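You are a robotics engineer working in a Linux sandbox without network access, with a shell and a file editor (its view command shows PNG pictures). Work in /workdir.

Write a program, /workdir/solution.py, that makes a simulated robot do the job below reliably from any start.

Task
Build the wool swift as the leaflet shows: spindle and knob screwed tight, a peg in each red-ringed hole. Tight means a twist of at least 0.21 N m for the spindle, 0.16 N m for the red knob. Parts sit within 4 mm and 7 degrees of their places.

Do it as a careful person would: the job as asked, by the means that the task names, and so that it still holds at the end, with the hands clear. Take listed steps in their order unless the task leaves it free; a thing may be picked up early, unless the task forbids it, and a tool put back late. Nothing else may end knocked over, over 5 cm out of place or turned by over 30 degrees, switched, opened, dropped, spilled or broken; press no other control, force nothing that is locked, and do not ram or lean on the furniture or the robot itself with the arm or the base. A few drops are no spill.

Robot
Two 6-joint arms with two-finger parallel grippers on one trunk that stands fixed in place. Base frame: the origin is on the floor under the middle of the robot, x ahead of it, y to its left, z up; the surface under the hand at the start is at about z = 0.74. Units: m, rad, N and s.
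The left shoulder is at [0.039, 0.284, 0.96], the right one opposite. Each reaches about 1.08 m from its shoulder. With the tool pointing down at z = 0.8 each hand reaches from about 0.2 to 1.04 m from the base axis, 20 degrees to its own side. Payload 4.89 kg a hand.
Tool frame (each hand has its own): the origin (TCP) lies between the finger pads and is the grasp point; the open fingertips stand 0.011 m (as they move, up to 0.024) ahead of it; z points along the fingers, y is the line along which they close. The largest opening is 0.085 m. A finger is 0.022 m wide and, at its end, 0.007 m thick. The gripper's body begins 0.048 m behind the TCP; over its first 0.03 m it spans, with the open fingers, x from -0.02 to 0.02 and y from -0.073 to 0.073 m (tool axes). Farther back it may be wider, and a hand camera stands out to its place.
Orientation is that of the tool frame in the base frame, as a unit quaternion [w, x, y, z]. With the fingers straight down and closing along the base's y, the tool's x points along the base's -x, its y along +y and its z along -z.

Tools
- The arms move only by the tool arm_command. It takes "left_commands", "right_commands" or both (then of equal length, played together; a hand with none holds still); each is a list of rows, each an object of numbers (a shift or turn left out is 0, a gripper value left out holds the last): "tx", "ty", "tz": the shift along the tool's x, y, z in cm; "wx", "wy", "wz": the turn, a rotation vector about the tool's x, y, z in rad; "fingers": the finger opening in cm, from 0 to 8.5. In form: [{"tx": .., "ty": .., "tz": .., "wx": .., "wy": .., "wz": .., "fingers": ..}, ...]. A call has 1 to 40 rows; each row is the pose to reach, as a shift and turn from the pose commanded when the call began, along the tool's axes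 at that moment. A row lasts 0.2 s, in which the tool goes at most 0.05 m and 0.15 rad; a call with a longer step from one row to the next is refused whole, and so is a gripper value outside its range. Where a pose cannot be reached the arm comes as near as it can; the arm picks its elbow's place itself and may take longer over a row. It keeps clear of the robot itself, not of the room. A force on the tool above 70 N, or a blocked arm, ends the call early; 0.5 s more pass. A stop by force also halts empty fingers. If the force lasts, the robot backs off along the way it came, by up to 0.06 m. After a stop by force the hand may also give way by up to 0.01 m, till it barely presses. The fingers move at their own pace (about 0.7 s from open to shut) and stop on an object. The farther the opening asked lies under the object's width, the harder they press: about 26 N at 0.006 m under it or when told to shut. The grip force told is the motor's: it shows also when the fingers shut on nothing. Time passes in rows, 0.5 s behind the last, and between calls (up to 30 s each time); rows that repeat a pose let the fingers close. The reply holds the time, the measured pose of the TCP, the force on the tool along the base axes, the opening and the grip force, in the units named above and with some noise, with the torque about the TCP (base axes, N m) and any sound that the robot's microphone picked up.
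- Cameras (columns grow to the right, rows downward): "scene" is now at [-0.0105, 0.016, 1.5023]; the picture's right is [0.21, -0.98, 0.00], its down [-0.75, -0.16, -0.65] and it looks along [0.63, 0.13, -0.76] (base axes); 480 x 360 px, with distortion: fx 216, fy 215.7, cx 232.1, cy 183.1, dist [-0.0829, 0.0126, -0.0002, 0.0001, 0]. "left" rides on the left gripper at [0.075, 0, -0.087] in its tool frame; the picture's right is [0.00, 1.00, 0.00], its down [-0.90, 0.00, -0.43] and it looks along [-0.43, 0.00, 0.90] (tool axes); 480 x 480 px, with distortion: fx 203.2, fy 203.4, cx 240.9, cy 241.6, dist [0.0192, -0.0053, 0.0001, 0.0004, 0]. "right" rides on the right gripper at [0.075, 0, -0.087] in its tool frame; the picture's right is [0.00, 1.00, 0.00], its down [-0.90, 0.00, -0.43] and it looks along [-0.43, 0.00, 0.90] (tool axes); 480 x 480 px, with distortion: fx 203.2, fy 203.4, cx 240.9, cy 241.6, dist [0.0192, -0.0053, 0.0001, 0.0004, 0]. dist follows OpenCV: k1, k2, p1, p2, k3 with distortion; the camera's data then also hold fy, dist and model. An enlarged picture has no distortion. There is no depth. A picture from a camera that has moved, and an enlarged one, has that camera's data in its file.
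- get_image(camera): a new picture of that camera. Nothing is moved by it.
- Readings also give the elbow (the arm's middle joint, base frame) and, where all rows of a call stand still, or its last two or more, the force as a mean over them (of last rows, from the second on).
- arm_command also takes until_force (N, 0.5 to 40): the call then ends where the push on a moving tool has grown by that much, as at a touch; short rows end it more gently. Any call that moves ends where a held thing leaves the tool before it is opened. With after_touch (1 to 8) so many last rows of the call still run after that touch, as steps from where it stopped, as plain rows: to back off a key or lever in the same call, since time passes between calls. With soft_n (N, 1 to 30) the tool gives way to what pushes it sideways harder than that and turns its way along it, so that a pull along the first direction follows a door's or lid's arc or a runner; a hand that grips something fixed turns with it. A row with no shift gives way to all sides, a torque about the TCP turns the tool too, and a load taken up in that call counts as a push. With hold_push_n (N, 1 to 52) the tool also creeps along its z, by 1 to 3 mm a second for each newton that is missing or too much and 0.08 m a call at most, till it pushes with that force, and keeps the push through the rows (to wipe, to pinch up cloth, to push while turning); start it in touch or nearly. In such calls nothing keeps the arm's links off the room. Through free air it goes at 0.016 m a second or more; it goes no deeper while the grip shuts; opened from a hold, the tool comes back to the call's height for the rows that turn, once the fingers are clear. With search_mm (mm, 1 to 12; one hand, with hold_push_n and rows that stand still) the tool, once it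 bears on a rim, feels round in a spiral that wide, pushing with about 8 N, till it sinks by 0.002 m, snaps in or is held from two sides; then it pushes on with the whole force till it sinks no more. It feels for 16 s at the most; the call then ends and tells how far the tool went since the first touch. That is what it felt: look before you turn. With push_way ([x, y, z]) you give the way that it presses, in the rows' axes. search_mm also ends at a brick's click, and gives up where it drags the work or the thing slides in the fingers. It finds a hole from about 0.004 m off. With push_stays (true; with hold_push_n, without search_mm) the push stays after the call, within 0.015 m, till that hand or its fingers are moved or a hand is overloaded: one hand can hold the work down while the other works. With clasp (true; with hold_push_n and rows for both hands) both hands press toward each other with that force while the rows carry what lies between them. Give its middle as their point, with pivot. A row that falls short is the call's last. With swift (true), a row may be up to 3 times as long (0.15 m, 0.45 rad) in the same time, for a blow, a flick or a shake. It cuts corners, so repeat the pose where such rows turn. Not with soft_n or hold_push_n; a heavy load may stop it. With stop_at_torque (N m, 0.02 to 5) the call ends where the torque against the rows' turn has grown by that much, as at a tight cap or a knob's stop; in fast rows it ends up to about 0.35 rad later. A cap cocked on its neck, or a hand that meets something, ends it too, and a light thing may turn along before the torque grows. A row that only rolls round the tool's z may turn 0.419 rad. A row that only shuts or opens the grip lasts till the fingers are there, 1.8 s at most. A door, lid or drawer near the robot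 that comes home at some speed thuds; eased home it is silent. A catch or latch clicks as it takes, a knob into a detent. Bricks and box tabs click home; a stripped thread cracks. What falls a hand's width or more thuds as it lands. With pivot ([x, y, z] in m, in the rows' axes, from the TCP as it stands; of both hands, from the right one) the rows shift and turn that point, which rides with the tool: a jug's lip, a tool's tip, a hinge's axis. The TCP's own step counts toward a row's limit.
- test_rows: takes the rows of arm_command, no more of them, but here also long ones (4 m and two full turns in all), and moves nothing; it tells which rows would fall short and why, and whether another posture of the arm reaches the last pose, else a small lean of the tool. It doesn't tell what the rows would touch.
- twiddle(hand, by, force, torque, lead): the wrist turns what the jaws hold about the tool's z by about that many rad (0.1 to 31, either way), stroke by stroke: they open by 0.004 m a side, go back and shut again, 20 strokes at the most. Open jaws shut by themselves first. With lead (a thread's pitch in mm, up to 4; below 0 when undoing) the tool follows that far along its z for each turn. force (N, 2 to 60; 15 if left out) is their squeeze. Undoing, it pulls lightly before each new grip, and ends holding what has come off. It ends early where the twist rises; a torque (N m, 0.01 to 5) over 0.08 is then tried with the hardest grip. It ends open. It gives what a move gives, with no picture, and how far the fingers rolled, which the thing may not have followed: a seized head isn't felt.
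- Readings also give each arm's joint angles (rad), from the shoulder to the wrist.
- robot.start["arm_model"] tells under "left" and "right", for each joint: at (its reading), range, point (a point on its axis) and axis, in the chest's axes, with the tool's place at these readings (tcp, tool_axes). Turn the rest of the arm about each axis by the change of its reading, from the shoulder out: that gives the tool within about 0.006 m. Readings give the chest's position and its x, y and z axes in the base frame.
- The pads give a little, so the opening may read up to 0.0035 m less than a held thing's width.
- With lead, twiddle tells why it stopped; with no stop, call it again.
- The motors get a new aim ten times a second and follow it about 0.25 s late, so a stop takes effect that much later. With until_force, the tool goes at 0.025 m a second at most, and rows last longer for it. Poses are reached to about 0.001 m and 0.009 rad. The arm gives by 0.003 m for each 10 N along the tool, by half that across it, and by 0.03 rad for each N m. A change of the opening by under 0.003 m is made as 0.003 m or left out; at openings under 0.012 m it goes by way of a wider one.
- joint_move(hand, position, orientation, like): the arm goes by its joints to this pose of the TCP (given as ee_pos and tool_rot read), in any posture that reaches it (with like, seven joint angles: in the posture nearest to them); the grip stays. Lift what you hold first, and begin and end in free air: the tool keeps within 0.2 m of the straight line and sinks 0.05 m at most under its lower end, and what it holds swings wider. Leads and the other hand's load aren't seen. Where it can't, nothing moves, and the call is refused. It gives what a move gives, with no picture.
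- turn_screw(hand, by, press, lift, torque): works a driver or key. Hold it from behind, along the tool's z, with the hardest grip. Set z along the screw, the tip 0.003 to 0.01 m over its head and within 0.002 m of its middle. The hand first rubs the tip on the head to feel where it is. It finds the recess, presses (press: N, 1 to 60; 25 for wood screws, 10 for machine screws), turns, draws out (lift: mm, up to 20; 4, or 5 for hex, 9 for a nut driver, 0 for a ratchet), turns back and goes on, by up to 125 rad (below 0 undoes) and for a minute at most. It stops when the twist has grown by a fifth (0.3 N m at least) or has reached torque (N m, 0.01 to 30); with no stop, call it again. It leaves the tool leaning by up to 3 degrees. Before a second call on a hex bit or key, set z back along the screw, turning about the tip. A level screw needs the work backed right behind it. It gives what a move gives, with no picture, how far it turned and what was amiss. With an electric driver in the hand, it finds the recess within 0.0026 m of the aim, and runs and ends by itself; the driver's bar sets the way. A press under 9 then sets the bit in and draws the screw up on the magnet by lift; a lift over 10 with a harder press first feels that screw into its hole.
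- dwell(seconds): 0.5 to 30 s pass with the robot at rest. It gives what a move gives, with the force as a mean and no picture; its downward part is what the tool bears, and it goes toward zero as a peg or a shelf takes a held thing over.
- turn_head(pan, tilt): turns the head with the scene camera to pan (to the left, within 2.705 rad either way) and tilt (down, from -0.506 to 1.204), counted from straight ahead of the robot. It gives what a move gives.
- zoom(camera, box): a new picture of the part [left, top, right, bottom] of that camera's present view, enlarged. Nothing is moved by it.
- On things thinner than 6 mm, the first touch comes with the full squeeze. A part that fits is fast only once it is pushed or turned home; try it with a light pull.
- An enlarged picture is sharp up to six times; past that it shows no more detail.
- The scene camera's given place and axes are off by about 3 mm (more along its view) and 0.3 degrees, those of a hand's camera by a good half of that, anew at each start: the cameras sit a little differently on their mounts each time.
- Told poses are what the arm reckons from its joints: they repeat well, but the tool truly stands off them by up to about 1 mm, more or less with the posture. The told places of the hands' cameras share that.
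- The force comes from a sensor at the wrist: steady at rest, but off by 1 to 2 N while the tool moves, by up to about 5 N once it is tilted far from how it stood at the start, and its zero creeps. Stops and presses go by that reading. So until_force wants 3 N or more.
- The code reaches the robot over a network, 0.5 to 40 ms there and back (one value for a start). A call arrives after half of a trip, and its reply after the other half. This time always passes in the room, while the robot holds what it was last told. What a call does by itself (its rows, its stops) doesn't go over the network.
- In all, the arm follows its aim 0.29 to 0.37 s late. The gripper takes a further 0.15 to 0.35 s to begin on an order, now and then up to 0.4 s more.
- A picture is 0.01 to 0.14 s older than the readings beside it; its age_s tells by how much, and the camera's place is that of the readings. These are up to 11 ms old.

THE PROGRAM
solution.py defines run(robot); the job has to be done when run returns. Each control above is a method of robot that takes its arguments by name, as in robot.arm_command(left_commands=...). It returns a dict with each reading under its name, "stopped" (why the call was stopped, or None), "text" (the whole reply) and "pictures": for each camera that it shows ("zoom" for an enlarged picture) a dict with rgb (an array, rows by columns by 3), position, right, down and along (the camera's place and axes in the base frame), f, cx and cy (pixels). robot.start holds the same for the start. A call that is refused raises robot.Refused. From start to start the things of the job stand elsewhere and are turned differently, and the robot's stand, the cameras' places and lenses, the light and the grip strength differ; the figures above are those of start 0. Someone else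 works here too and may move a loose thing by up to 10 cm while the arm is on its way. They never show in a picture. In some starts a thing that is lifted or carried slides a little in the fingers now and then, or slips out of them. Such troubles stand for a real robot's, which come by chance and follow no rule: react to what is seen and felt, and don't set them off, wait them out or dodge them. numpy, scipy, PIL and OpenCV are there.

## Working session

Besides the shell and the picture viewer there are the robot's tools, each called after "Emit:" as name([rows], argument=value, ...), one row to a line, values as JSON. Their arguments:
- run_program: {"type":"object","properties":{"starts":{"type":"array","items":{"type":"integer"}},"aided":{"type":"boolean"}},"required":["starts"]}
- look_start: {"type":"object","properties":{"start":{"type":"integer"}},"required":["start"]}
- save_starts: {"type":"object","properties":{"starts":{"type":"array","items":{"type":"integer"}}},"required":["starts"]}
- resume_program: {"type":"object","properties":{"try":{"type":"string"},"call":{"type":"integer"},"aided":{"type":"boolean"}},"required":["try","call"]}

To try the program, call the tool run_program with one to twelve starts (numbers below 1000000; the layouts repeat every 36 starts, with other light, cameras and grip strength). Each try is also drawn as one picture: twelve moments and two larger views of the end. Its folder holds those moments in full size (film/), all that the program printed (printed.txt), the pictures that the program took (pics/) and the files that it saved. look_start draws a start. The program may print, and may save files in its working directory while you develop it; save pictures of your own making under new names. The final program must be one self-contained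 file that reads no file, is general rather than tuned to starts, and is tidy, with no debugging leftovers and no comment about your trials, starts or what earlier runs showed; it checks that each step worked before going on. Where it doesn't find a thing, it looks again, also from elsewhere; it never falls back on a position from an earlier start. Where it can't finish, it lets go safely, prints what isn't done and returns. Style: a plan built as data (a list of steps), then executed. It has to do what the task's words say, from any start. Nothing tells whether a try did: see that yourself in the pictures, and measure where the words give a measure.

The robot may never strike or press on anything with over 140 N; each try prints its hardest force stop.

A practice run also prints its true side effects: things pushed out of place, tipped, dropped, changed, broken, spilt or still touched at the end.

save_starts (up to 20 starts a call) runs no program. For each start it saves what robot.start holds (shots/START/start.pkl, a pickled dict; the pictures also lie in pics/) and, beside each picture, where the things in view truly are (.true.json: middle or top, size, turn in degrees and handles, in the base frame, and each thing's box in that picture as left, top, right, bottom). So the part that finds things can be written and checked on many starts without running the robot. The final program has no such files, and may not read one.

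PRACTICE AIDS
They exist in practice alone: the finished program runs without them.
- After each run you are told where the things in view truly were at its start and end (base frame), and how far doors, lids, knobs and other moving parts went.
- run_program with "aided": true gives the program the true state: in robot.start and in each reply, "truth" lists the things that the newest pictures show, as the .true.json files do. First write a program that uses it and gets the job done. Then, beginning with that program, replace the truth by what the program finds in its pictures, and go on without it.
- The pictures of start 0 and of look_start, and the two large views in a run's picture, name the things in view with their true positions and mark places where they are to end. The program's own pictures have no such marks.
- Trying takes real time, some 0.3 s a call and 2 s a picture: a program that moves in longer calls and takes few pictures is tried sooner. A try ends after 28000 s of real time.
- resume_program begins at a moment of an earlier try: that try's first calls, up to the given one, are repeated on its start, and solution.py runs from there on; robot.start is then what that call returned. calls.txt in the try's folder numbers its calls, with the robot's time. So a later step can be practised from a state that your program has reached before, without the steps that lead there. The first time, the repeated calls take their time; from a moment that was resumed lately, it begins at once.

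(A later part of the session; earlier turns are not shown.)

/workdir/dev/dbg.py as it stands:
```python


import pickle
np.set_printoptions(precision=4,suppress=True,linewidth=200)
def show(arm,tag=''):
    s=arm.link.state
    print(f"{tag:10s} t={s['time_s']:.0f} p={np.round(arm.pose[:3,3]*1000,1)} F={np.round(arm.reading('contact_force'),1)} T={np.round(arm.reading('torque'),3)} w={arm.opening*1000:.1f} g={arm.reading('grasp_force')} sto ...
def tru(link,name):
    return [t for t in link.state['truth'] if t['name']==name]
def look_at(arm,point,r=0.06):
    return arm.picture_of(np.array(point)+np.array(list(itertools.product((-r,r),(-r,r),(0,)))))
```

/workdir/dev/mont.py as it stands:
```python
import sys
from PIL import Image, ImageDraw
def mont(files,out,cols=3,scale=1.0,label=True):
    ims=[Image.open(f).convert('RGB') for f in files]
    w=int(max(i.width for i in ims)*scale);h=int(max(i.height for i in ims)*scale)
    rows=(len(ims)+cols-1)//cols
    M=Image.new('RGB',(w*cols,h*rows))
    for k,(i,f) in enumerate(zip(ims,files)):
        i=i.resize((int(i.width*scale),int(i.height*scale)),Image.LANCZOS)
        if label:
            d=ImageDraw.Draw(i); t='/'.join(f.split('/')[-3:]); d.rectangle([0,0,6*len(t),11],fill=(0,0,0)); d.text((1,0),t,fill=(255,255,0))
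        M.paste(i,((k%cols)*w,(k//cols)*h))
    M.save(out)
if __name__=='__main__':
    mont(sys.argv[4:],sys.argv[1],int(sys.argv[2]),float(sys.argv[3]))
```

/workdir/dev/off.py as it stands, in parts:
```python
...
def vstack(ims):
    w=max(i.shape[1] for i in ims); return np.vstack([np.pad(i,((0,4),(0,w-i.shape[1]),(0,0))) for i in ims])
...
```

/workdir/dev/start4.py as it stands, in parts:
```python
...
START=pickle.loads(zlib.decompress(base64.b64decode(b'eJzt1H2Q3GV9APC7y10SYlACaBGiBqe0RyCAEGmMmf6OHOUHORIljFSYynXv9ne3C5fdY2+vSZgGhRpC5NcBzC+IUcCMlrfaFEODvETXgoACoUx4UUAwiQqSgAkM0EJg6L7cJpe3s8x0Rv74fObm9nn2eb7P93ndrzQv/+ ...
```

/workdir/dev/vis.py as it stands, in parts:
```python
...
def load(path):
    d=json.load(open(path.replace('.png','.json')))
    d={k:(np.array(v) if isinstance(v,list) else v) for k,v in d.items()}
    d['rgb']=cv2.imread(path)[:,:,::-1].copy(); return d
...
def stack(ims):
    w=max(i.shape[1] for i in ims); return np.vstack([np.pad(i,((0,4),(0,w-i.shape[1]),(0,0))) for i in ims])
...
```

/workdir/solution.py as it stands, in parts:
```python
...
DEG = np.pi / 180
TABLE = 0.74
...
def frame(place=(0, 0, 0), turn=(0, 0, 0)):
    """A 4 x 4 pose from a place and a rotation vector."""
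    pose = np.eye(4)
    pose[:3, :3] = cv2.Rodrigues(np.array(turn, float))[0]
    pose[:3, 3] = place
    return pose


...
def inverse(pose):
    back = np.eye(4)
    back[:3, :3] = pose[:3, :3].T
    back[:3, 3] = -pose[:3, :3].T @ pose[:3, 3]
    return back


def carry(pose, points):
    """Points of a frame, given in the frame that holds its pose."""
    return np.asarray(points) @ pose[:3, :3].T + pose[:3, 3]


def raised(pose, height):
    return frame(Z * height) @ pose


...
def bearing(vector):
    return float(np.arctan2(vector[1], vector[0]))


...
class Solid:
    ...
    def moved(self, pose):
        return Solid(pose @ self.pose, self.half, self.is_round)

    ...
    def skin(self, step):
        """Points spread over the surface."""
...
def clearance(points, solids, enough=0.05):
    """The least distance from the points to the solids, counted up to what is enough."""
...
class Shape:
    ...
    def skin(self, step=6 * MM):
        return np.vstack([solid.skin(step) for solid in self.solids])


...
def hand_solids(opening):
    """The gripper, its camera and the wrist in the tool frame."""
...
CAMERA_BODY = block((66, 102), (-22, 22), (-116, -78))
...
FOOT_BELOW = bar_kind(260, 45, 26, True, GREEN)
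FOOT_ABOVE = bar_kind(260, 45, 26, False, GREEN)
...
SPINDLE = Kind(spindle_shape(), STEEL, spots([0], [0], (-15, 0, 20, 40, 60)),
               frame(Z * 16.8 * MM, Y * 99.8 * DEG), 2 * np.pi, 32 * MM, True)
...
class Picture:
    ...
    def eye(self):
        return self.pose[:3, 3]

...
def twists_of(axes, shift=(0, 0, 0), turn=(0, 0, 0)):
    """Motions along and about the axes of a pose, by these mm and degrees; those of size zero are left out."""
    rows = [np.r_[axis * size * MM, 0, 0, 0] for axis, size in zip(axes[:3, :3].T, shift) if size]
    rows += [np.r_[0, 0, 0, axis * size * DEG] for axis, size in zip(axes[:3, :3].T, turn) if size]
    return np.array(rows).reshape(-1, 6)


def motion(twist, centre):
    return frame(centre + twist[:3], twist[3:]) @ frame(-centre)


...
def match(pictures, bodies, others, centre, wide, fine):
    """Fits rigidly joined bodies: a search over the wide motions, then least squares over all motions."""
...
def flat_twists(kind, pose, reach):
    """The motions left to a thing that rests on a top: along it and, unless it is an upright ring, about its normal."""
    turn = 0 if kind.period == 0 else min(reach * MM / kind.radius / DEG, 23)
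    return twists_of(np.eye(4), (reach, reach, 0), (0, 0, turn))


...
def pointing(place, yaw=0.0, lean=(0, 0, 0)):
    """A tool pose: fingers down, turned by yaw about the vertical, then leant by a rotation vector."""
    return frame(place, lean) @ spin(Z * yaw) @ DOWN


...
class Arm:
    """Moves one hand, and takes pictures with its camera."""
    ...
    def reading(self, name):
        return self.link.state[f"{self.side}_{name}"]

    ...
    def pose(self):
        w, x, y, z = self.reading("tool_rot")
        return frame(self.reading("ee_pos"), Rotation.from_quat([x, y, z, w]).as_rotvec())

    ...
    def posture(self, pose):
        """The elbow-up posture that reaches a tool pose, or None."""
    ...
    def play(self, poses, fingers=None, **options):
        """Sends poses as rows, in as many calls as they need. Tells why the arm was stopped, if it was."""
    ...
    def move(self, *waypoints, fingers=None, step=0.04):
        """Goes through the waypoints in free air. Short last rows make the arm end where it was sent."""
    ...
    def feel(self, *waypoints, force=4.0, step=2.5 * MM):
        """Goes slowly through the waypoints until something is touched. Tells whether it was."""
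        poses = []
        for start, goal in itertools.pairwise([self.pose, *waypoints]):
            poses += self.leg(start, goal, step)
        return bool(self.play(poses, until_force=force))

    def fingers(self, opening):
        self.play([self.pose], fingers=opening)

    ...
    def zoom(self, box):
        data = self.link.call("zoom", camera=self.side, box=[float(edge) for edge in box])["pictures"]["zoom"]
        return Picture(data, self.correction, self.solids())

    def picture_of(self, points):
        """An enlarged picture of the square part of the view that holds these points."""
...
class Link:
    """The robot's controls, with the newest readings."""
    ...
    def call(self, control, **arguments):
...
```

Emit:
resume_program(try="runs/008_start4", call=25, aided=true)

```text
start 4: the program crashed; ended at 78 s after 14 calls; force stops 0; side effects: none; picture: runs/009_start4/film.png
truly, at the start (base frame, m): lower foot middle [0.877, 0.241, 0.753], turned 4.0 degrees; upper foot middle [0.79, 0.098, 0.753], turned -180.0 degrees; wooden spacer middle [0.605, -0.204, 0.775], turned -96.0 degrees; bearing ring middle [0.581, -0.139, 0.768], turned -96.0 degrees; dark arm middle [0.804, 0.368, 0.749], turned -12.0 degrees; pale arm middle [0.755, 0.572, 0.749], turned -16.0 degrees; brass collar middle [0.525, -0.196, 0.768], turned -96.0 degrees; peg middle [0.79, -0.161, 0.798], turned -96.0 degrees; peg middle [0.784, -0.22, 0.798], turned -96.0 degrees; peg middle [0.736, -0.155, 0.798], turned -96.0 degrees; peg middle [0.73, -0.215, 0.798], turned -96.0 degrees; spindle middle [0.552, 0.122, 0.753], turned 122.0 degrees; red knob middle [0.669, -0.214, 0.776], turned -96.0 degrees; parts board middle [0.653,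 -0.177, 0.752], turned -96.0 degrees
truly, at the end (base frame, m): lower foot middle [0.45, 0.28, 0.753], turned 45.0 degrees; upper foot middle [0.45, 0.28, 0.753], turned 135.0 degrees; wooden spacer middle [0.605, -0.204, 0.775], turned -96.0 degrees; bearing ring middle [0.581, -0.139, 0.768], turned -96.0 degrees; dark arm middle [0.804, 0.368, 0.749], turned -12.0 degrees; pale arm middle [0.755, 0.572, 0.749], turned -16.0 degrees; brass collar middle [0.525, -0.196, 0.768], turned -96.0 degrees; peg middle [0.79, -0.161, 0.798], turned -96.0 degrees; peg middle [0.784, -0.22, 0.798], turned -96.0 degrees; peg middle [0.736, -0.155, 0.798], turned -96.0 degrees; peg middle [0.73, -0.215, 0.798], turned -96.0 degrees; spindle middle [0.553, 0.044, 0.752], turned -110.0 degrees; red knob middle [0.669, -0.214, 0.776], turned -96.0 degrees; parts board middle [0.653, -0.177, 0.752], turned -96.0 degrees; lavender basket middle [0.67, -0.795, 0.775], turned -90.0 degrees; sieve plate middle [0.61, -0.88, 0.752], turned -90.0 degrees
wheel      t=55 p=[564.5  97.6 767.1] F=[-0.1  0.4  1.2] T=[-0.08  0.05  0.  ] w=31.9 g=39.9 stop=None
laid       t=68 p=[581.   50.2 766.7] F=[0.7 0.  1.4] T=[-0.01  0.11  0.01] w=31.9 g=40.2 stop=stopped in row 4 (left hand): the force on the tool changed by as much as was asked; the commanded pose now lies on the row's line, as far along as the tool got
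0.6521739130434783 [0.5767 0.0436 0.7565] 176.28005675463143 [{'name': 'spindle', 'centre': [0.553, 0.044, 0.752], 'size': [0.032, 0.032, 0.106], 'yaw': -110.0, 'tilt': 99, 'foot_top_z': [0.722, 0.783]}]
low 0.7411361080943523 0.05 Posture(joints=array([[0.3385, 0.05  , 0.9029],
       [0.2854, 0.0889, 0.8277],
       [0.3646, 0.197 , 0.8277],
       [0.3327, 0.2203, 1.2177]]), heading=np.float64(-0.6320065519028883), roll=-2.742215345188214, spare=np.float64(0.41701864940590444))
Traceback (most recent call last):
  File "solution.py", line 867, in run
    L.move(raised(back,0.08),fingers=0.03); L.move(back); look_at(L,sp[:3,3],0.06); L.move(g@frame(-Z*0.008)); L.feel(g); show(L,'at'); L.fingers(0); show(L,'shaft')
                                                                                    ~~~~~~^^^^^^^^^^^^^^^^^^^
  File "solution.py", line 782, in move
    raise Trouble(f"the {self.side} arm was stopped on its way: {stopped}")
<run_path>.Trouble: the left arm was stopped on its way: stopped in row 4 (left hand): the arm was blocked (forearm on something outside); the commanded pose is now the measured one
```

```bash
cd /workdir; ls runs/009_start4/film; tail -3 runs/009_start4/calls.txt; python3 - <<'E'
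import pickle,numpy as np
s=pickle.load(open('/workdir/shots/4/start.pkl','rb'))
m=s['arm_model']['left']
for k,v in m.items(): print(k,v)
E
```

```text
00_0s.png
01_7s.png
02_12s.png
03_18s.png
04_26s.png
05_32s.png
06_47s.png
07_52s.png
08_61s.png
09_66s.png
10_74s.png
11_78s.png
37 75.3 s arm_command
38 75.3 s zoom
39 78.2 s arm_command
at [0.22829, 0.0733, 0.0, 1.66941, 1.74254, 1.5708, 0.22846]
range [[-2.96706, 2.96706], [-1.65806, 1.95477], [0.0, 0.0], [0.03491, 2.86234], [-1.15192, 4.76475], [-2.96706, 2.96706], [-3.05433, 3.05433]]
point [[0.06, 0.42, 0.0], [0.0288, 0.2856, 0.0], [0.0288, 0.2856, 0.0], [0.0888, 0.4061, 0.4239], [0.465, 0.3187, 0.3568], [0.4362, 0.195, 0.3568], [0.5336, 0.1724, 0.2568]]
axis [[0.0, 0.0, -1.0], [0.2263, 0.974, 0.0], [0.0, 0.0, 0.0], [0.2263, 0.974, 0.0], [-0.2263, -0.974, 0.0], [0.974, -0.2263, -0.0001], [0.0001, 0.0, 1.0]]
slides [False, False, False, False, False, False, False]
tcp [0.5336, 0.1724, 0.1148]
tool_axes [[-1.0, -0.0002, 0.0001], [-0.0002, 1.0, 0.0], [-0.0001, 0.0, -1.0]]
```

View /workdir/runs/009_start4/film.png

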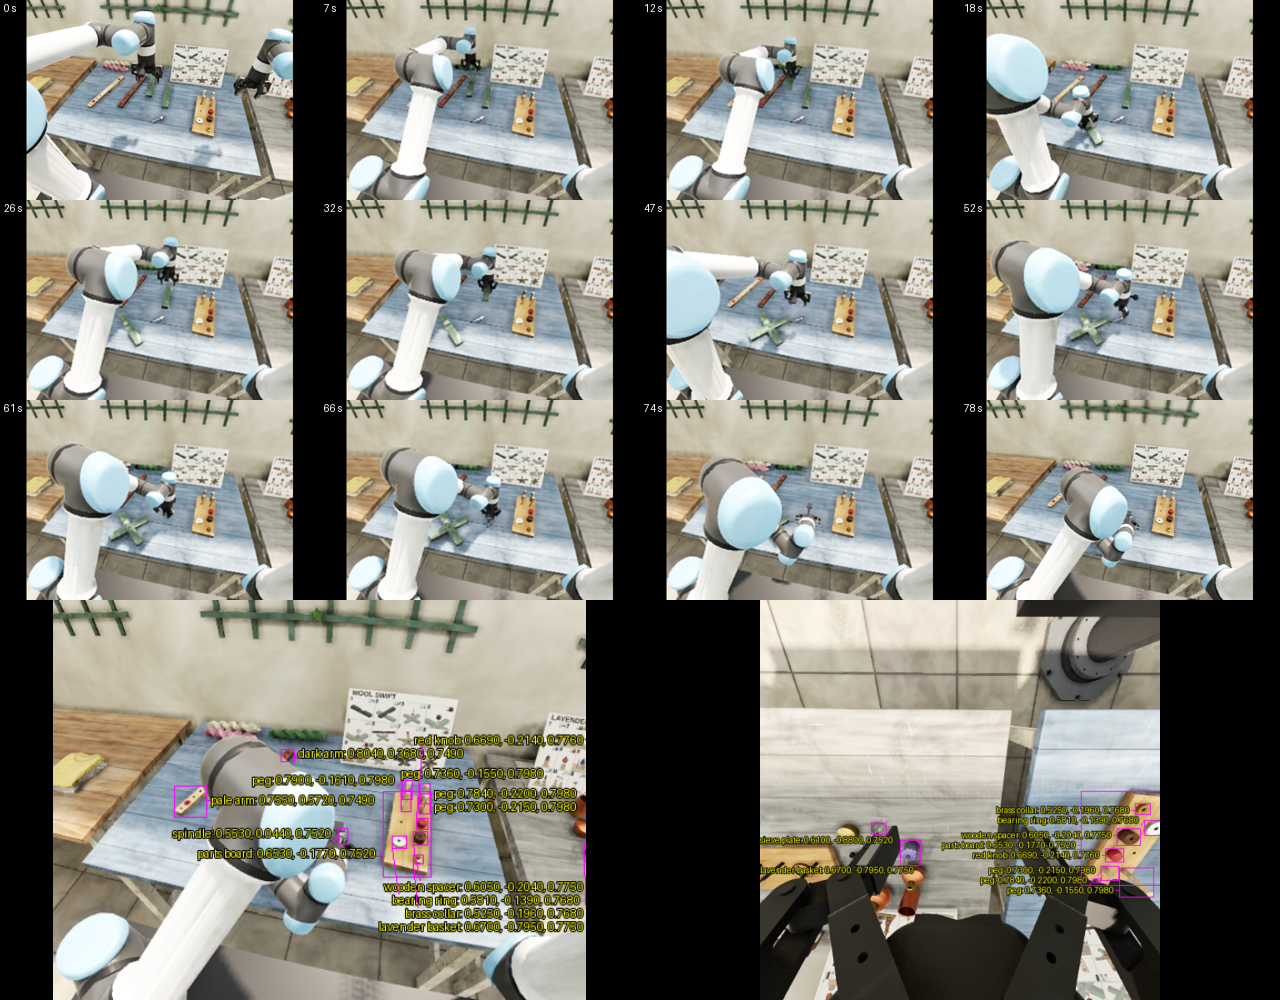

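```bash
cd /workdir; cat > dev/e8.py <<'E'
def run(robot):
    link=Link(robot); link.state={**START,**{}}
    L,R=[Arm(link,s) for s in('left','right')]
    link.call('dwell',seconds=0.5); show(L); print(L.pose,L.reading('joint angles'),L.reading('elbow'),L.posture(L.pose))
    R.move(pointing((0.42,-0.3,0.85),90*DEG,X*55*DEG),fingers=0.085)
    R.picture_of(np.array([[0.2,0.1,0.7],[0.65,0.1,1.05]]))
E
cat src/*.py dev/dbg.py dev/start4.py dev/e8.py > solution.py
```

```text
(no output)
```

Emit:
resume_program(try="runs/009_start4", call=39)

```text
start 4: the program ran to its end; ended at 85 s after 3 calls; force stops 0; side effects: none; picture: runs/010_start4/film.png
truly, at the start (base frame, m): lower foot middle [0.877, 0.241, 0.753], turned 4.0 degrees; upper foot middle [0.79, 0.098, 0.753], turned -180.0 degrees; wooden spacer middle [0.605, -0.204, 0.775], turned -96.0 degrees; bearing ring middle [0.581, -0.139, 0.768], turned -96.0 degrees; dark arm middle [0.804, 0.368, 0.749], turned -12.0 degrees; pale arm middle [0.755, 0.572, 0.749], turned -16.0 degrees; brass collar middle [0.525, -0.196, 0.768], turned -96.0 degrees; peg middle [0.79, -0.161, 0.798], turned -96.0 degrees; peg middle [0.784, -0.22, 0.798], turned -96.0 degrees; peg middle [0.736, -0.155, 0.798], turned -96.0 degrees; peg middle [0.73, -0.215, 0.798], turned -96.0 degrees; spindle middle [0.552, 0.122, 0.753], turned 122.0 degrees; red knob middle [0.669, -0.214, 0.776], turned -96.0 degrees; parts board middle [0.653, -0.177, 0.752], turned -96.0 degrees
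truly, at the end (base frame, m): lower foot middle [0.45, 0.28, 0.753], turned 45.0 degrees; upper foot middle [0.45, 0.28, 0.753], turned 135.0 degrees; wooden spacer middle [0.605, -0.204, 0.775], turned -96.0 degrees; bearing ring middle [0.581, -0.139, 0.768], turned -96.0 degrees; dark arm middle [0.804, 0.368, 0.749], turned -12.0 degrees; pale arm middle [0.755, 0.572, 0.749], turned -16.0 degrees; brass collar middle [0.525, -0.196, 0.768], turned -96.0 degrees; peg middle [0.79, -0.161, 0.798], turned -96.0 degrees; peg middle [0.784, -0.22, 0.798], turned -96.0 degrees; peg middle [0.736, -0.155, 0.798], turned -96.0 degrees; peg middle [0.73, -0.215, 0.798], turned -96.0 degrees; spindle middle [0.553, 0.044, 0.752], turned -110.0 degrees; red knob middle [0.669, -0.214, 0.776], turned -96.0 degrees; parts board middle [0.653, -0.177, 0.752], turned -96.0 degrees
           t=79 p=[526.4  49.6 783.1] F=[-2.   2.9 -0.9] T=[-0.13 -0.34 -0.35] w=30.4 g=0.0 stop=None
[[ 0.571  -0.0018  0.821   0.5264]
 [-0.0018 -1.     -0.0009  0.0496]
 [ 0.821  -0.0009 -0.571   0.7831]
 [ 0.      0.      0.      1.    ]] [0.648, 0.867, 0.0, 2.154, 3.876, 2.087, -2.737] [0.3141, 0.2191, 1.2349] Posture(joints=array([[0.3279, 0.0498, 0.9212],
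       [0.2755, 0.0894, 0.8458],
       [0.3562, 0.1963, 0.8458],
       [0.3187, 0.2247, 1.2349]]), heading=np.float64(-0.6466826902963234), roll=-2.736558377712472, spare=np.float64(0.42863252298101223))
```

```bash
cd /workdir; ls runs/010_start4/pics; cp runs/010_start4/pics/*zoom.png dev/a.png
```

```text
058_zoom.json
058_zoom.png
```

View /workdir/dev/a.png

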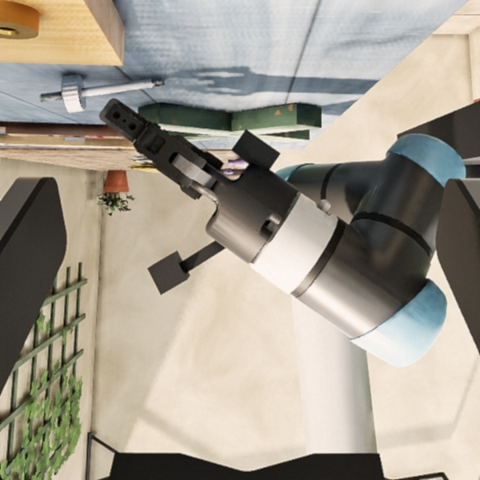

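```bash
cd /workdir; cat > dev/e7.py <<'E'
def run(robot):
    link=Link(robot); link.state={**START,**{}}
    L,R=[Arm(link,s) for s in('left','right')]
    link.call('dwell',seconds=0.5)
    site=np.array([0.45,0.28,0.753])
    feet=[s.moved(frame(site,Z*a*DEG)) for k,a in((FOOT_BELOW,45),(FOOT_ABOVE,135)) for s in k.shape.solids]
    sp=frame((0.5644,0.0978,TABLE),Z*122.1*DEG)@SPINDLE.rest
    g=pointing(sp[:3,3]+Z*0.010,-57.9*DEG)
    L.move(raised(g,0.05),fingers=0.055); L.move(g); L.fingers(0); show(L,'wheel')
    grasp=inverse(sp)@g
    sp=frame((0.56,0.05,TABLE),Z*-125*DEG)@SPINDLE.rest
    g2=sp@grasp
    L.move(raised(g,0.03),raised(g2,0.03),raised(g2,0.006)); L.feel(raised(g2,-0.003)); show(L,'laid'); L.fingers(0.036);L.fingers(0.05)
    L.move(raised(g2,0.1)); 
    for k in range(3):
        p=look_at(L,sp[:3,3],0.09)
        f=match([p],[(SPINDLE.shape,sp)],[],sp[:3,3],flat_twists(SPINDLE,sp,9),twists_of(np.eye(4),(0,0,1)))
        sp=f.motion@sp
        print(f.support,sp[:3,3],bearing(sp[:3,2])/DEG, tru(link,'spindle')); link.call('dwell',seconds=2)
    t=tru(link,'spindle')[0]
    sp=frame((*(np.array(t['centre'])-sp[:3,2]*0.025)[:2],TABLE),Z*bearing(sp[:3,2]))@SPINDLE.rest; print(sp[:3,3])
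    beta=47*DEG
    tz=np.array([np.sin(beta),0,-np.cos(beta)]); tx=np.array([-np.cos(beta),0,-np.sin(beta)])
    grasp=np.eye(4); grasp[:3,:3]=np.stack([tx,np.cross(tz,tx),tz],-1); grasp[:3,3]=Z*0.026-tz*0.022
    g=sp@grasp
    pts=carry(g,np.vstack([s.skin(0.005) for s in hand_solids(0.03)+[CAMERA_BODY]]))
    print('low',pts[:,2].min(),clearance(pts,feet),L.posture(g))
    back=g@frame(-Z*0.04)
    L.move(raised(back,0.08),fingers=0.03); L.move(back); look_at(L,sp[:3,3],0.06); L.move(g@frame(-Z*0.008)); L.feel(g); show(L,'at'); L.fingers(0); show(L,'shaft')
    L.move(raised(g,0.1)); L.zoom([120,120,360,400])
    for yaw in range(0,360,45):
        up=frame((0.45,0.28,0.781),Z*yaw*DEG)@grasp
        po=L.posture(up); print(yaw,None if po is None else (round(po.roll,2),round(po.spare,2),po.joints[2]),up[:3,2])
    print(repr(grasp))
E
cat src/*.py dev/dbg.py dev/start4.py dev/e7.py > solution.py
```

```text
(no output)
```

Emit:
resume_program(try="runs/008_start4", call=25, aided=true)

```text
start 4: the program ran to its end; ended at 89 s after 24 calls; force stops 0; side effects: swift spindle is still touched; picture: runs/011_start4/film.png
truly, at the start (base frame, m): lower foot middle [0.877, 0.241, 0.753], turned 4.0 degrees; upper foot middle [0.79, 0.098, 0.753], turned -180.0 degrees; wooden spacer middle [0.605, -0.204, 0.775], turned -96.0 degrees; bearing ring middle [0.581, -0.139, 0.768], turned -96.0 degrees; dark arm middle [0.804, 0.368, 0.749], turned -12.0 degrees; pale arm middle [0.755, 0.572, 0.749], turned -16.0 degrees; brass collar middle [0.525, -0.196, 0.768], turned -96.0 degrees; peg middle [0.79, -0.161, 0.798], turned -96.0 degrees; peg middle [0.784, -0.22, 0.798], turned -96.0 degrees; peg middle [0.736, -0.155, 0.798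], turned -96.0 degrees; peg middle [0.73, -0.215, 0.798], turned -96.0 degrees; spindle middle [0.552, 0.122, 0.753], turned 122.0 degrees; red knob middle [0.669, -0.214, 0.776], turned -96.0 degrees; parts board middle [0.653, -0.177, 0.752], turned -96.0 degrees
truly, at the end (base frame, m): lower foot middle [0.45, 0.28, 0.753], turned 45.0 degrees; upper foot middle [0.45, 0.28, 0.753], turned 135.0 degrees; wooden spacer middle [0.605, -0.204, 0.775], turned -96.0 degrees; bearing ring middle [0.581, -0.139, 0.768], turned -96.0 degrees; dark arm middle [0.804, 0.368, 0.749], turned -12.0 degrees; pale arm middle [0.755, 0.572, 0.749], turned -16.0 degrees; brass collar middle [0.525, -0.196, 0.768], turned -96.0 degrees; peg middle [0.79, -0.161, 0.798], turned -96.0 degrees; peg middle [0.784, -0.22, 0.798], turned -96.0 degrees; peg middle [0.736, -0.155, 0.798], turned -96.0 degrees; peg middle [0.73, -0.215, 0.798], turned -96.0 degrees; spindle middle [0.543, 0.027, 0.852], turned -69.0 degrees; red knob middle [0.669, -0.214, 0.776], turned -96.0 degrees; parts board middle [0.653, -0.177, 0.752], turned -96.0 degrees; lavender basket middle [0.67, -0.795, 0.775], turned -90.0 degrees; sieve plate middle [0.61, -0.88, 0.752], turned -90.0 degrees
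wheel      t=54 p=[565.   97.1 766.5] F=[-0.5  0.1  0.8] T=[-0.04 -0.01  0.01] w=31.6 g=40.3 stop=None
laid       t=60 p=[559.9  50.2 766.5] F=[ 0.7 -0.4  1.3] T=[0.07 0.1  0.01] w=31.6 g=39.6 stop=stopped in row 4 (left hand): the force on the tool changed by as much as was asked; the commanded pose now lies on the row's line, as far along as the tool got
0.8716216216216216 [0.5605 0.0427 0.7557] -128.33089943165942 [{'name': 'spindle', 'centre': [0.544, 0.026, 0.753], 'size': [0.032, 0.032, 0.106], 'yaw': -68.0, 'tilt': 100, 'foot_top_z': [0.724, 0.781]}]
0.9459459459459459 [0.5605 0.0427 0.7552] -128.42356360964666 [{'name': 'spindle', 'centre': [0.544, 0.026, 0.753], 'size': [0.032, 0.032, 0.106], 'yaw': -68.0, 'tilt': 100, 'foot_top_z': [0.724, 0.781]}]
0.9054054054054054 [0.5605 0.0427 0.7549] -128.405769138652 [{'name': 'spindle', 'centre': [0.544, 0.026, 0.753], 'size': [0.032, 0.032, 0.106], 'yaw': -68.0, 'tilt': 100, 'foot_top_z': [0.724, 0.781]}]
[0.5593 0.0453 0.7568]
low 0.7428191875851602 0.05 Posture(joints=array([[ 0.4129, -0.1394,  0.9119],
       [ 0.3445, -0.0685,  0.9292],
       [ 0.441 ,  0.0245,  0.9292],
       [ 0.2792,  0.1924,  1.2442]]), heading=np.float64(-0.8040517339136538), roll=-1.3518240596813134, spare=np.float64(0.26692268711455913))
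at         t=86 p=[533.   10.8 766. ] F=[0.2 2.3 0.1] T=[-0.15  0.01 -0.2 ] w=30.4 g=0.1 stop=None
shaft      t=87 p=[533.1  10.8 766. ] F=[0.6 1.9 0.2] T=[-0.12  0.02 -0.16] w=8.1 g=39.9 stop=None
0 None [ 0.7314  0.     -0.682 ]
45 (1.12, np.float64(0.56), array([0.2887, 0.3058, 0.9548])) [ 0.5171  0.5171 -0.682 ]
90 (2.18, np.float64(0.41), array([0.4252, 0.2471, 1.0286])) [ 0.      0.7314 -0.682 ]
135 (2.76, np.float64(0.3), array([0.5494, 0.2918, 1.0548])) [-0.5171  0.5171 -0.682 ]
180 None [-0.7314  0.     -0.682 ]
225 (-2.76, np.float64(0.37), array([0.482 , 0.528 , 1.0547])) [-0.5171 -0.5171 -0.682 ]
270 (-2.23, np.float64(0.53), array([0.3085, 0.5501, 1.0314])) [-0.     -0.7314 -0.682 ]
315 None [ 0.5171 -0.5171 -0.682 ]
array([[-0.682 ,  0.    ,  0.7314, -0.0161],
       [ 0.    ,  1.    ,  0.    ,  0.    ],
       [-0.7314,  0.    , -0.682 ,  0.041 ],
       [ 0.    ,  0.    ,  0.    ,  1.    ]])
```

```bash
cd /workdir; cat > dev/e9.py <<'E'
def run(robot):
    link=Link(robot); link.state={**START,**{}}
    L,R=[Arm(link,s) for s in('left','right')]
    link.call('dwell',seconds=0.5)
    beta=47*DEG
    tz=np.array([np.sin(beta),0,-np.cos(beta)]); tx=np.array([-np.cos(beta),0,-np.sin(beta)])
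    grasp=np.eye(4); grasp[:3,:3]=np.stack([tx,np.cross(tz,tx),tz],-1); grasp[:3,3]=Z*0.026-tz*0.022
    seat=frame((0.45,0.28,0.773),Z*90*DEG)
    at=lambda h:raised(seat,h)@grasp
    L.move(raised(L.pose,0.04),at(0.08),at(0.028)); L.zoom([100,100,380,380]); print(tru(link,'spindle'))
    R.move(pointing((0.62,0.2,0.86),-60*DEG,-np.array([np.sin(-60*DEG+np.pi/2),-np.cos(-60*DEG+np.pi/2),0])*0))
    look_at(R,(0.45,0.28,0.80),0.05)
    L.feel(at(-0.002)); show(L,'in'); print((L.pose@inverse(grasp))[:3,3]); look_at(R,(0.45,0.28,0.80),0.05);print(tru(link,'spindle'))
E
cat src/*.py dev/dbg.py dev/start4.py dev/e9.py > solution.py; sed -i 's/R.move(pointing((0.62,0.2,0.86).*/R.move(pointing((0.66,0.2,0.88),-20*DEG,(0.1,0.45,0)))/' solution.py dev/e9.py;  tail -2 runs/011_start4/calls.txt
```

```text
48 89.1 s arm_command
49 89.1 s zoom
```

Emit:
resume_program(try="runs/011_start4", call=49, aided=true)

```text
start 4: the program crashed; ended at 105 s after 5 calls; force stops 0; side effects: swift spindle is still touched; picture: runs/012_start4/film.png
truly, at the start (base frame, m): lower foot middle [0.877, 0.241, 0.753], turned 4.0 degrees; upper foot middle [0.79, 0.098, 0.753], turned -180.0 degrees; wooden spacer middle [0.605, -0.204, 0.775], turned -96.0 degrees; bearing ring middle [0.581, -0.139, 0.768], turned -96.0 degrees; dark arm middle [0.804, 0.368, 0.749], turned -12.0 degrees; pale arm middle [0.755, 0.572, 0.749], turned -16.0 degrees; brass collar middle [0.525, -0.196, 0.768], turned -96.0 degrees; peg middle [0.79, -0.161, 0.798], turned -96.0 degrees; peg middle [0.784, -0.22, 0.798], turned -96.0 degrees; peg middle [0.736, -0.155, 0.798], turned -96.0 degrees; peg middle [0.73, -0.215, 0.798], turned -96.0 degrees; spindle middle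 [0.552, 0.122, 0.753], turned 122.0 degrees; red knob middle [0.669, -0.214, 0.776], turned -96.0 degrees; parts board middle [0.653, -0.177, 0.752], turned -96.0 degrees
truly, at the end (base frame, m): lower foot middle [0.45, 0.28, 0.753], turned 45.0 degrees; upper foot middle [0.45, 0.28, 0.753], turned 135.0 degrees; wooden spacer middle [0.605, -0.204, 0.775], turned -96.0 degrees; bearing ring middle [0.581, -0.139, 0.768], turned -96.0 degrees; dark arm middle [0.804, 0.368, 0.749], turned -12.0 degrees; pale arm middle [0.755, 0.572, 0.749], turned -16.0 degrees; peg middle [0.79, -0.161, 0.798], turned -96.0 degrees; peg middle [0.736, -0.155, 0.798], turned -96.0 degrees; peg middle [0.73, -0.215, 0.798], turned -96.0 degrees; spindle middle [0.451, 0.281, 0.827], turned -106.0 degrees; red knob middle [0.669, -0.214, 0.776], turned -96.0 degrees; parts board middle [0.653, -0.177, 0.752], turned -96.0 degrees
[{'name': 'spindle', 'centre': [0.451, 0.281, 0.827], 'size': [0.032, 0.032, 0.106], 'yaw': -106.0, 'tilt': 0, 'foot_top_z': [0.774, 0.88]}]
Traceback (most recent call last):
  File "solution.py", line 851, in run
    R.move(pointing((0.66,0.2,0.88),-20*DEG,(0.1,0.45,0)))
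    ~~~~~~^^^^^^^^^^^^^^^^^^^^^^^^^^^^^^^^^^^^^^^^^^^^^^^^
  File "solution.py", line 784, in move
    raise Trouble(f"the {self.side} arm fell short of its goal")
<run_path>.Trouble: the right arm fell short of its goal
```

```bash
cd /workdir; python3 - <<'E'
import re
s=open('dev/e9.py').read()
a=s.index('    L.move(raised(L.pose,0.04)'); b=s.index('    L.feel(at(-0.002))')
s=s[:a]+"    print(L.pose@inverse(grasp))\n"+"""    L.feel(at(-0.002)); show(L,'in'); print((L.pose@inverse(grasp))[:3,3]); L.zoom([100,100,380,380]); print(tru(link,'spindle'))
    if (L.pose@inverse(grasp))[2,3]>0.79:
        L.play([L.pose],hold_push_n=8,search_mm=4,push_way=list(map(float,L.pose[:3,:3].T@-Z))); show(L,'search'); print(link.state['text'].split('head pan')[1]); print((L.pose@inverse(grasp))[:3,3])
    L.fingers(0.03); L.move(L.pose@frame(-Z*0.06)); L.zoom([100,100,380,380]); print(tru(link,'spindle'))
    L.move(raised(L.pose,0.08),pointing((0.45,0.28,0.92),0)); look_at(L,(0.45,0.28,0.80),0.05)
"""
open('dev/e9.py','w').write(s)
E
cat src/*.py dev/dbg.py dev/start4.py dev/e9.py > solution.py; tail -5 runs/012_start4/calls.txt
```

```text
50 90.2 s dwell
51 96.6 s arm_command
52 99.7 s arm_command
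53 99.7 s zoom
54 105.1 s arm_command
```

Emit:
resume_program(try="runs/012_start4", call=52, aided=true)

```text
start 4: the program ran to its end; ended at 118 s after 9 calls; force stops 0; side effects: none; picture: runs/013_start4/film.png
truly, at the start (base frame, m): lower foot middle [0.877, 0.241, 0.753], turned 4.0 degrees; upper foot middle [0.79, 0.098, 0.753], turned -180.0 degrees; wooden spacer middle [0.605, -0.204, 0.775], turned -96.0 degrees; bearing ring middle [0.581, -0.139, 0.768], turned -96.0 degrees; dark arm middle [0.804, 0.368, 0.749], turned -12.0 degrees; pale arm middle [0.755, 0.572, 0.749], turned -16.0 degrees; brass collar middle [0.525, -0.196, 0.768], turned -96.0 degrees; peg middle [0.79, -0.161, 0.798], turned -96.0 degrees; peg middle [0.784, -0.22, 0.798], turned -96.0 degrees; peg middle [0.736, -0.155, 0.798], turned -96.0 degrees; peg middle [0.73, -0.215, 0.798], turned -96.0 degrees; spindle middle [0.552, 0.122, 0.753], turned 122.0 degrees; red knob middle [0.669, -0.214, 0.776], turned -96.0 degrees; parts board middle [0.653, -0.177, 0.752], turned -96.0 degrees
truly, at the end (base frame, m): lower foot middle [0.448, 0.279, 0.753], turned 45.0 degrees; upper foot middle [0.448, 0.279, 0.753], turned 135.0 degrees; wooden spacer middle [0.605, -0.204, 0.775], turned -96.0 degrees; bearing ring middle [0.581, -0.139, 0.768], turned -96.0 degrees; dark arm middle [0.804, 0.368, 0.749], turned -12.0 degrees; pale arm middle [0.755, 0.572, 0.749], turned -16.0 degrees; brass collar middle [0.525, -0.196, 0.768], turned -96.0 degrees; peg middle [0.79, -0.161, 0.798], turned -96.0 degrees; peg middle [0.784, -0.22, 0.798], turned -96.0 degrees; peg middle [0.736, -0.155, 0.798], turned -96.0 degrees; peg middle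 [0.73, -0.215, 0.798], turned -96.0 degrees; spindle middle [0.448, 0.279, 0.805], turned -105.0 degrees; red knob middle [0.669, -0.214, 0.776], turned -96.0 degrees; lavender basket middle [0.67, -0.795, 0.775], turned -90.0 degrees; sieve plate middle [0.61, -0.88, 0.752], turned -90.0 degrees
[[ 0.0039 -1.      0.0017  0.451 ]
 [ 1.      0.0039 -0.0064  0.2808]
 [ 0.0064  0.0017  1.      0.8022]
 [ 0.      0.      0.      1.    ]]
in         t=102 p=[451.2 264.8 835.5] F=[1.5 0.6 0.6] T=[-0.03  0.17  0.11] w=8.1 g=39.6 stop=stopped in row 6 (left hand): the force on the tool changed by as much as was asked; the commanded pose now lies on the row's line, as far along as the tool got
[0.4513 0.2808 0.7945]
[{'name': 'spindle', 'centre': [0.451, 0.281, 0.819], 'size': [0.032, 0.032, 0.106], 'yaw': -106.0, 'tilt': 0, 'foot_top_z': [0.766, 0.872]}]
search     t=109 p=[448.4 262.4 821.6] F=[ 0.8  0.1 -0.2] T=[0.09 0.14 0.04] w=8.1 g=39.8 stop=stopped in row 1 (left hand): it sank and bears again, or is held from two sides; the commanded pose is now the measured one
, tilt: [0.211, 0.803]
stopped in row 1 (left hand): it sank and bears again, or is held from two sides; the commanded pose is now the measured one
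[0.4485 0.2784 0.7805]
[{'name': 'spindle', 'centre': [0.448, 0.279, 0.805], 'size': [0.032, 0.032, 0.106], 'yaw': -105.0, 'tilt': 0, 'foot_top_z': [0.752, 0.858]}]
```

```bash
cd /workdir; cat > dev/e10.py <<'E'
def run(robot):
    link=Link(robot); link.state={**START,**{}}
    L,R=[Arm(link,s) for s in('left','right')]
    link.call('dwell',seconds=0.5)
    def tail(): print('   ',link.state['text'].split('head pan')[1][20:].replace('\n',' | '))
    def tr():
        look_at(L,(0.448,0.279,0.77),0.05); print([(t['name'],t['centre'],t['yaw'],t['tilt']) for t in link.state['truth'] if t['name'] in('spindle','lower foot')])
    L.move(pointing((0.448,0.279,0.89),0),fingers=0.025); L.move(pointing((0.448,0.279,0.822),0)); L.fingers(0); show(L,'grip'); tr()
    for k in range(3):
        r=link.call('twiddle',hand='left',by=2*np.pi,force=15,lead=1.25); show(L,'twiddle'); tail(); tr()
    print({k:v for k,v in r.items() if k not in START})
E
cat src/*.py dev/dbg.py dev/start4.py dev/e10.py > solution.py; tail -2 runs/013_start4/calls.txt
```

```text
60 117.8 s arm_command
61 117.8 s zoom
```

Emit:
resume_program(try="runs/013_start4", call=61, aided=true)

```text
start 4: the program ran to its end; ended at 213 s after 11 calls; force stops 0; side effects: none; picture: runs/014_start4/film.png
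truly, at the start (base frame, m): lower foot middle [0.877, 0.241, 0.753], turned 4.0 degrees; upper foot middle [0.79, 0.098, 0.753], turned -180.0 degrees; wooden spacer middle [0.605, -0.204, 0.775], turned -96.0 degrees; bearing ring middle [0.581, -0.139, 0.768], turned -96.0 degrees; dark arm middle [0.804, 0.368, 0.749], turned -12.0 degrees; pale arm middle [0.755, 0.572, 0.749], turned -16.0 degrees; brass collar middle [0.525, -0.196, 0.768], turned -96.0 degrees; peg middle [0.79, -0.161, 0.798], turned -96.0 degrees; peg middle [0.784, -0.22, 0.798], turned -96.0 degrees; peg middle [0.736, -0.155, 0.798], turned -96.0 degrees; peg middle [0.73, -0.215, 0.798], turned -96.0 degrees; spindle middle [0.552, 0.122, 0.753], turned 122.0 degrees; red knob middle [0.669, -0.214, 0.776], turned -96.0 degrees; parts board middle [0.653, -0.177, 0.752], turned -96.0 degrees
truly, at the end (base frame, m): lower foot middle [0.448, 0.279, 0.753], turned 45.0 degrees; upper foot middle [0.448, 0.279, 0.753], turned 135.0 degrees; wooden spacer middle [0.605, -0.204, 0.775], turned -96.0 degrees; bearing ring middle [0.581, -0.139, 0.768], turned -96.0 degrees; dark arm middle [0.804, 0.368, 0.749], turned -12.0 degrees; pale arm middle [0.755, 0.572, 0.749], turned -16.0 degrees; brass collar middle [0.525, -0.196, 0.768], turned -96.0 degrees; peg middle [0.79, -0.161, 0.798], turned -96.0 degrees; peg middle [0.784, -0.22, 0.798], turned -96.0 degrees; peg middle [0.736, -0.155, 0.798], turned -96.0 degrees; peg middle [0.73, -0.215, 0.798], turned -96.0 degrees; spindle middle [0.448, 0.279, 0.802], turned -103.0 degrees; red knob middle [0.669, -0.214, 0.776], turned -96.0 degrees; lavender basket middle [0.67, -0.795, 0.775], turned -90.0 degrees; sieve plate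 middle [0.61, -0.88, 0.752], turned -90.0 degrees
 [-0.927, -0.232, 0.0, 1.986, 1.754, 1.571, -0.927]\nright_elbow: [0.0069, -0.3379, 1.374]\nchest position: [0.0, 0.0, 0.96]\nchest axes: [[1.0, 0.0, 0.0], [0.0, 1.0, 0.0], [0.0, 0.0, 1.0]]\nhead pan, tilt: [0.211, 0.803]\nfingers rolled: 6.283\nstrokes: 4', 'left_mean force': [-0.1, 0.65, 0.21], 'right_mean force': [-0.04, 0.28, -0.22], 'fingers rolled': 6.283, 'strokes': 4, 'truth': [{'name': 'lower foot', 'centre': [0.448, 0.279, 0.753], 'size': [0.26, 0.045, 0.026], 'yaw': 45.0, 'tilt': 0, 'foot_top_z': [0.74, 0.766]}, {'name': 'upper foot', 'centre': [0.448, 0.279, 0.753], 'size': [0.26, 0.045, 0.026], 'yaw': 135.0, 'tilt': 0, 'foot_top_z': [0.74, 0.766]}, {'name': 'wooden spacer', 'centre': [0.605, -0.204, 0.775], 'size': [0.036, 0.038, 0.022], 'yaw': -96.0, 'tilt': 0, 'foot_top_z': [0.764, 0.786]}, {'name': 'bearing ring', 'centre': [0.581, -0.139, 0.768], 'size': [0.04, 0.042, 0.009], 'yaw': -96.0, 'tilt': 0, 'foot_top_z': [0.764, 0.773]}, {'name': 'dark arm', 'centre': [0.804, 0.368, 0.749], 'size': [0.4, 0.036, 0.018], 'yaw': -12.0, 'tilt': 0, 'foot_top_z': [0.74, 0.758]}, {'name': 'pale arm', 'centre': [0.755, 0.572, 0.749], 'size': [0.4, 0.036, 0.018], 'yaw': -16.0, 'tilt': 0, 'foot_top_z': [0.74, 0.758]}, {'name': 'brass collar', 'centre': [0.525, -0.196, 0.768], 'size': [0.025, 0.026, 0.009], 'yaw': -96.0, 'tilt': 0, 'foot_top_z': [0.764, 0.773]}, {'name': 'peg', 'centre': [0.79, -0.161, 0.798], 'size': [0.019, 0.019, 0.101], 'yaw': -96.0, 'tilt': 0, 'foot_top_z': [0.748, 0.849]}, {'name': 'peg', 'centre': [0.784, -0.22, 0.798], 'size': [0.019, 0.019, 0.101], 'yaw': -96.0, 'tilt': 0, 'foot_top_z': [0.748, 0.849]}, {'name': 'peg', 'centre': [0.736, -0.155, 0.798], 'size': [0.019, 0.019, 0.101], 'yaw': -96.0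, 'tilt': 0, 'foot_top_z': [0.748, 0.849]}, {'name': 'peg', 'centre': [0.73, -0.215, 0.798], 'size': [0.019, 0.019, 0.101], 'yaw': -96.0, 'tilt': 0, 'foot_top_z': [0.748, 0.849]}, {'name': 'spindle', 'centre': [0.448, 0.279, 0.802], 'size': [0.032, 0.032, 0.106], 'yaw': -103.0, 'tilt': 0, 'foot_top_z': [0.749, 0.855]}, {'name': 'red knob', 'centre': [0.669, -0.214, 0.776], 'size': [0.034, 0.034, 0.025], 'yaw': -96.0, 'tilt': 0, 'foot_top_z': [0.764, 0.789]}, {'name': 'lavender basket', 'centre': [0.67, -0.795, 0.775], 'size': [0.047, 0.047, 0.071], 'yaw': -90.0, 'tilt': 0, 'foot_top_z': [0.74, 0.811]}, {'name': 'sieve plate', 'centre': [0.61, -0.88, 0.752], 'size': [0.05, 0.05, 0.024], 'yaw': -90.0, 'tilt': 0, 'foot_top_z': [0.74, 0.764]}]}
```

```bash
cd /workdir; cut -c1-330 runs/014_start4/printed.txt | head -20; tail -11 runs/014_start4/calls.txt; python3 dev/mont.py dev/a.png 4 0.66 $(ls runs/014_start4/pics/*zoom.png | tail -4)
```

```text
grip       t=124 p=[448.  279.2 822.6] F=[ 1.6 -0.8  0.4] T=[-0.02  0.2   0.02] w=8.1 g=39.9 stop=None
[('lower foot', [0.448, 0.279, 0.753], 45.0, 0), ('spindle', [0.448, 0.279, 0.805], -105.0, 0)]
twiddle    t=153 p=[448.7 279.2 821.3] F=[ 0.6  0.2 -0.1] T=[-0.03  0.09 -0.01] w=13.9 g=0.2 stop=None
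    3] | fingers rolled: 6.283 | strokes: 4
[('lower foot', [0.448, 0.279, 0.753], 45.0, 0), ('spindle', [0.448, 0.279, 0.804], -105.0, 0)]
twiddle    t=183 p=[447.3 279.3 820.4] F=[0.8 0.1 1.1] T=[-0.03  0.11  0.01] w=13.9 g=0.0 stop=None
    3] | fingers rolled: 6.283 | strokes: 4
[('lower foot', [0.448, 0.279, 0.753], 45.0, 0), ('spindle', [0.448, 0.279, 0.803], -104.0, 0)]
twiddle    t=213 p=[448.8 279.5 819.5] F=[-0.1  0.7  0.5] T=[-0.11 -0.01  0.01] w=13.9 g=0.1 stop=None
    3] | fingers rolled: 6.283 | strokes: 4
[('lower foot', [0.448, 0.279, 0.753], 45.0, 0), ('spindle', [0.448, 0.279, 0.802], -103.0, 0)]
{'text': 'time_s: 212.8\nleft_ee_pos: [0.4488, 0.2795, 0.8195]\nleft_tool_rot: [-0.003, -0.002, 1.0, -0.004]\nleft_contact_force: [-0.1, 0.7, 0.5]\nleft_mean force: [-0.1, 0.65, 0.21]\nleft_torque: [-0.11, -0.01, 0.01]\nleft_grip_width: 0.0139\nleft_grasp_force: 0.1\nleft_joint angles: [0.012, 0.148, 0.0, 2.368, 2.51, 1.562, 0.0
62 118.9 s dwell
63 120.3 s arm_command
64 122.0 s arm_command
65 123.5 s arm_command
66 123.5 s zoom
67 153.1 s twiddle
68 153.1 s zoom
69 183.0 s twiddle
70 183.0 s zoom
71 212.8 s twiddle
72 212.8 s zoom
```

View /workdir/dev/a.png

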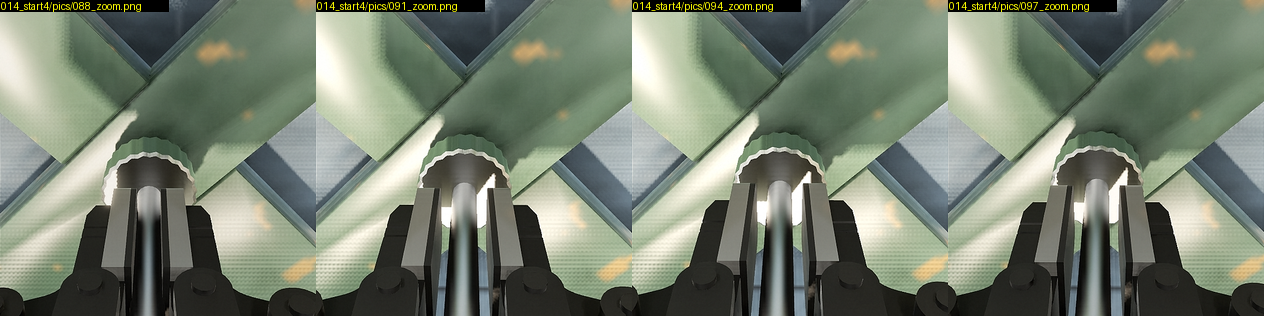

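```bash
cd /workdir; cat > dev/e10.py <<'E'
def run(robot):
    link=Link(robot); link.state={**START,**{}}
    L,R=[Arm(link,s) for s in('left','right')]
    link.call('dwell',seconds=0.5)
    def tail(): print('   ',link.state['text'].split('head pan')[1][20:].replace('\n',' | '))
    def tr():
        look_at(L,(0.448,0.279,0.77),0.05); print([(t['name'],t['centre'],t['yaw'],t['tilt']) for t in link.state['truth'] if t['name'] in('spindle','lower foot')])
    for k in range(4):
        r=link.call('twiddle',hand='left',by=2*np.pi,force=15,lead=1.25); show(L,'twiddle'); tail(); tr()
        if r['stopped'] or r['fingers rolled']<6: break
E
cat src/*.py dev/dbg.py dev/start4.py dev/e10.py > solution.py
```

```text
(no output)
```

Emit:
resume_program(try="runs/014_start4", call=72, aided=true)

```text
start 4: the program ran to its end; ended at 360 s after 9 calls; force stops 0; side effects: none; picture: runs/015_start4/film.png
truly, at the start (base frame, m): lower foot middle [0.877, 0.241, 0.753], turned 4.0 degrees; upper foot middle [0.79, 0.098, 0.753], turned -180.0 degrees; wooden spacer middle [0.605, -0.204, 0.775], turned -96.0 degrees; bearing ring middle [0.581, -0.139, 0.768], turned -96.0 degrees; dark arm middle [0.804, 0.368, 0.749], turned -12.0 degrees; pale arm middle [0.755, 0.572, 0.749], turned -16.0 degrees; brass collar middle [0.525, -0.196, 0.768], turned -96.0 degrees; peg middle [0.79, -0.161, 0.798], turned -96.0 degrees; peg middle [0.784, -0.22, 0.798], turned -96.0 degrees; peg middle [0.736, -0.155, 0.798], turned -96.0 degrees; peg middle [0.73, -0.215, 0.798], turned -96.0 degrees; spindle middle [0.552, 0.122, 0.753], turned 122.0 degrees; red knob middle [0.669, -0.214, 0.776], turned -96.0 degrees; parts board middle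 [0.653, -0.177, 0.752], turned -96.0 degrees
truly, at the end (base frame, m): lower foot middle [0.447, 0.28, 0.753], turned 44.0 degrees; upper foot middle [0.447, 0.28, 0.753], turned 134.0 degrees; wooden spacer middle [0.605, -0.204, 0.775], turned -96.0 degrees; bearing ring middle [0.581, -0.139, 0.768], turned -96.0 degrees; dark arm middle [0.804, 0.368, 0.749], turned -12.0 degrees; pale arm middle [0.755, 0.572, 0.749], turned -16.0 degrees; brass collar middle [0.525, -0.196, 0.768], turned -96.0 degrees; peg middle [0.79, -0.161, 0.798], turned -96.0 degrees; peg middle [0.784, -0.22, 0.798], turned -96.0 degrees; peg middle [0.736, -0.155, 0.798], turned -96.0 degrees; peg middle [0.73, -0.215, 0.798], turned -96.0 degrees; spindle middle [0.447, 0.28, 0.798], turned -98.0 degrees; red knob middle [0.669, -0.214, 0.776], turned -96.0 degrees; lavender basket middle [0.67, -0.795, 0.775], turned -90.0 degrees; sieve plate middle [0.61, -0.88, 0.752], turned -90.0 degrees
twiddle    t=244 p=[447.6 279.6 818.9] F=[ 0.8  0.2 -0.2] T=[-0.03  0.11 -0.01] w=13.9 g=0.1 stop=None
    3] | fingers rolled: 6.283 | strokes: 4
[('lower foot', [0.448, 0.279, 0.753], 45.0, 0), ('spindle', [0.448, 0.279, 0.8], -101.0, 0)]
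twiddle    t=273 p=[447.7 279.5 817.9] F=[ 0.1 -0.2  0.2] T=[0.03 0.01 0.  ] w=13.9 g=0.1 stop=None
    3] | fingers rolled: 6.283 | strokes: 4
[('lower foot', [0.448, 0.279, 0.753], 45.0, 0), ('spindle', [0.448, 0.279, 0.799], -100.0, 0)]
twiddle    t=302 p=[447.9 279.9 817.5] F=[0.8 0.  0. ] T=[ 0.    0.12 -0.01] w=13.9 g=0.1 stop=None
    3] | fingers rolled: 6.283 | strokes: 4
[('lower foot', [0.448, 0.28, 0.753], 44.0, 0), ('spindle', [0.448, 0.28, 0.798], -97.0, 0)]
twiddle    t=360 p=[448.9 280.7 817. ] F=[ 1.1  0.4 -0.3] T=[-0.06  0.16  0.  ] w=13.9 g=0.1 stop=None
    3] | fingers rolled: 6.283 | strokes: 8
[('lower foot', [0.447, 0.28, 0.753], 44.0, 0), ('spindle', [0.447, 0.28, 0.798], -98.0, 0)]
```

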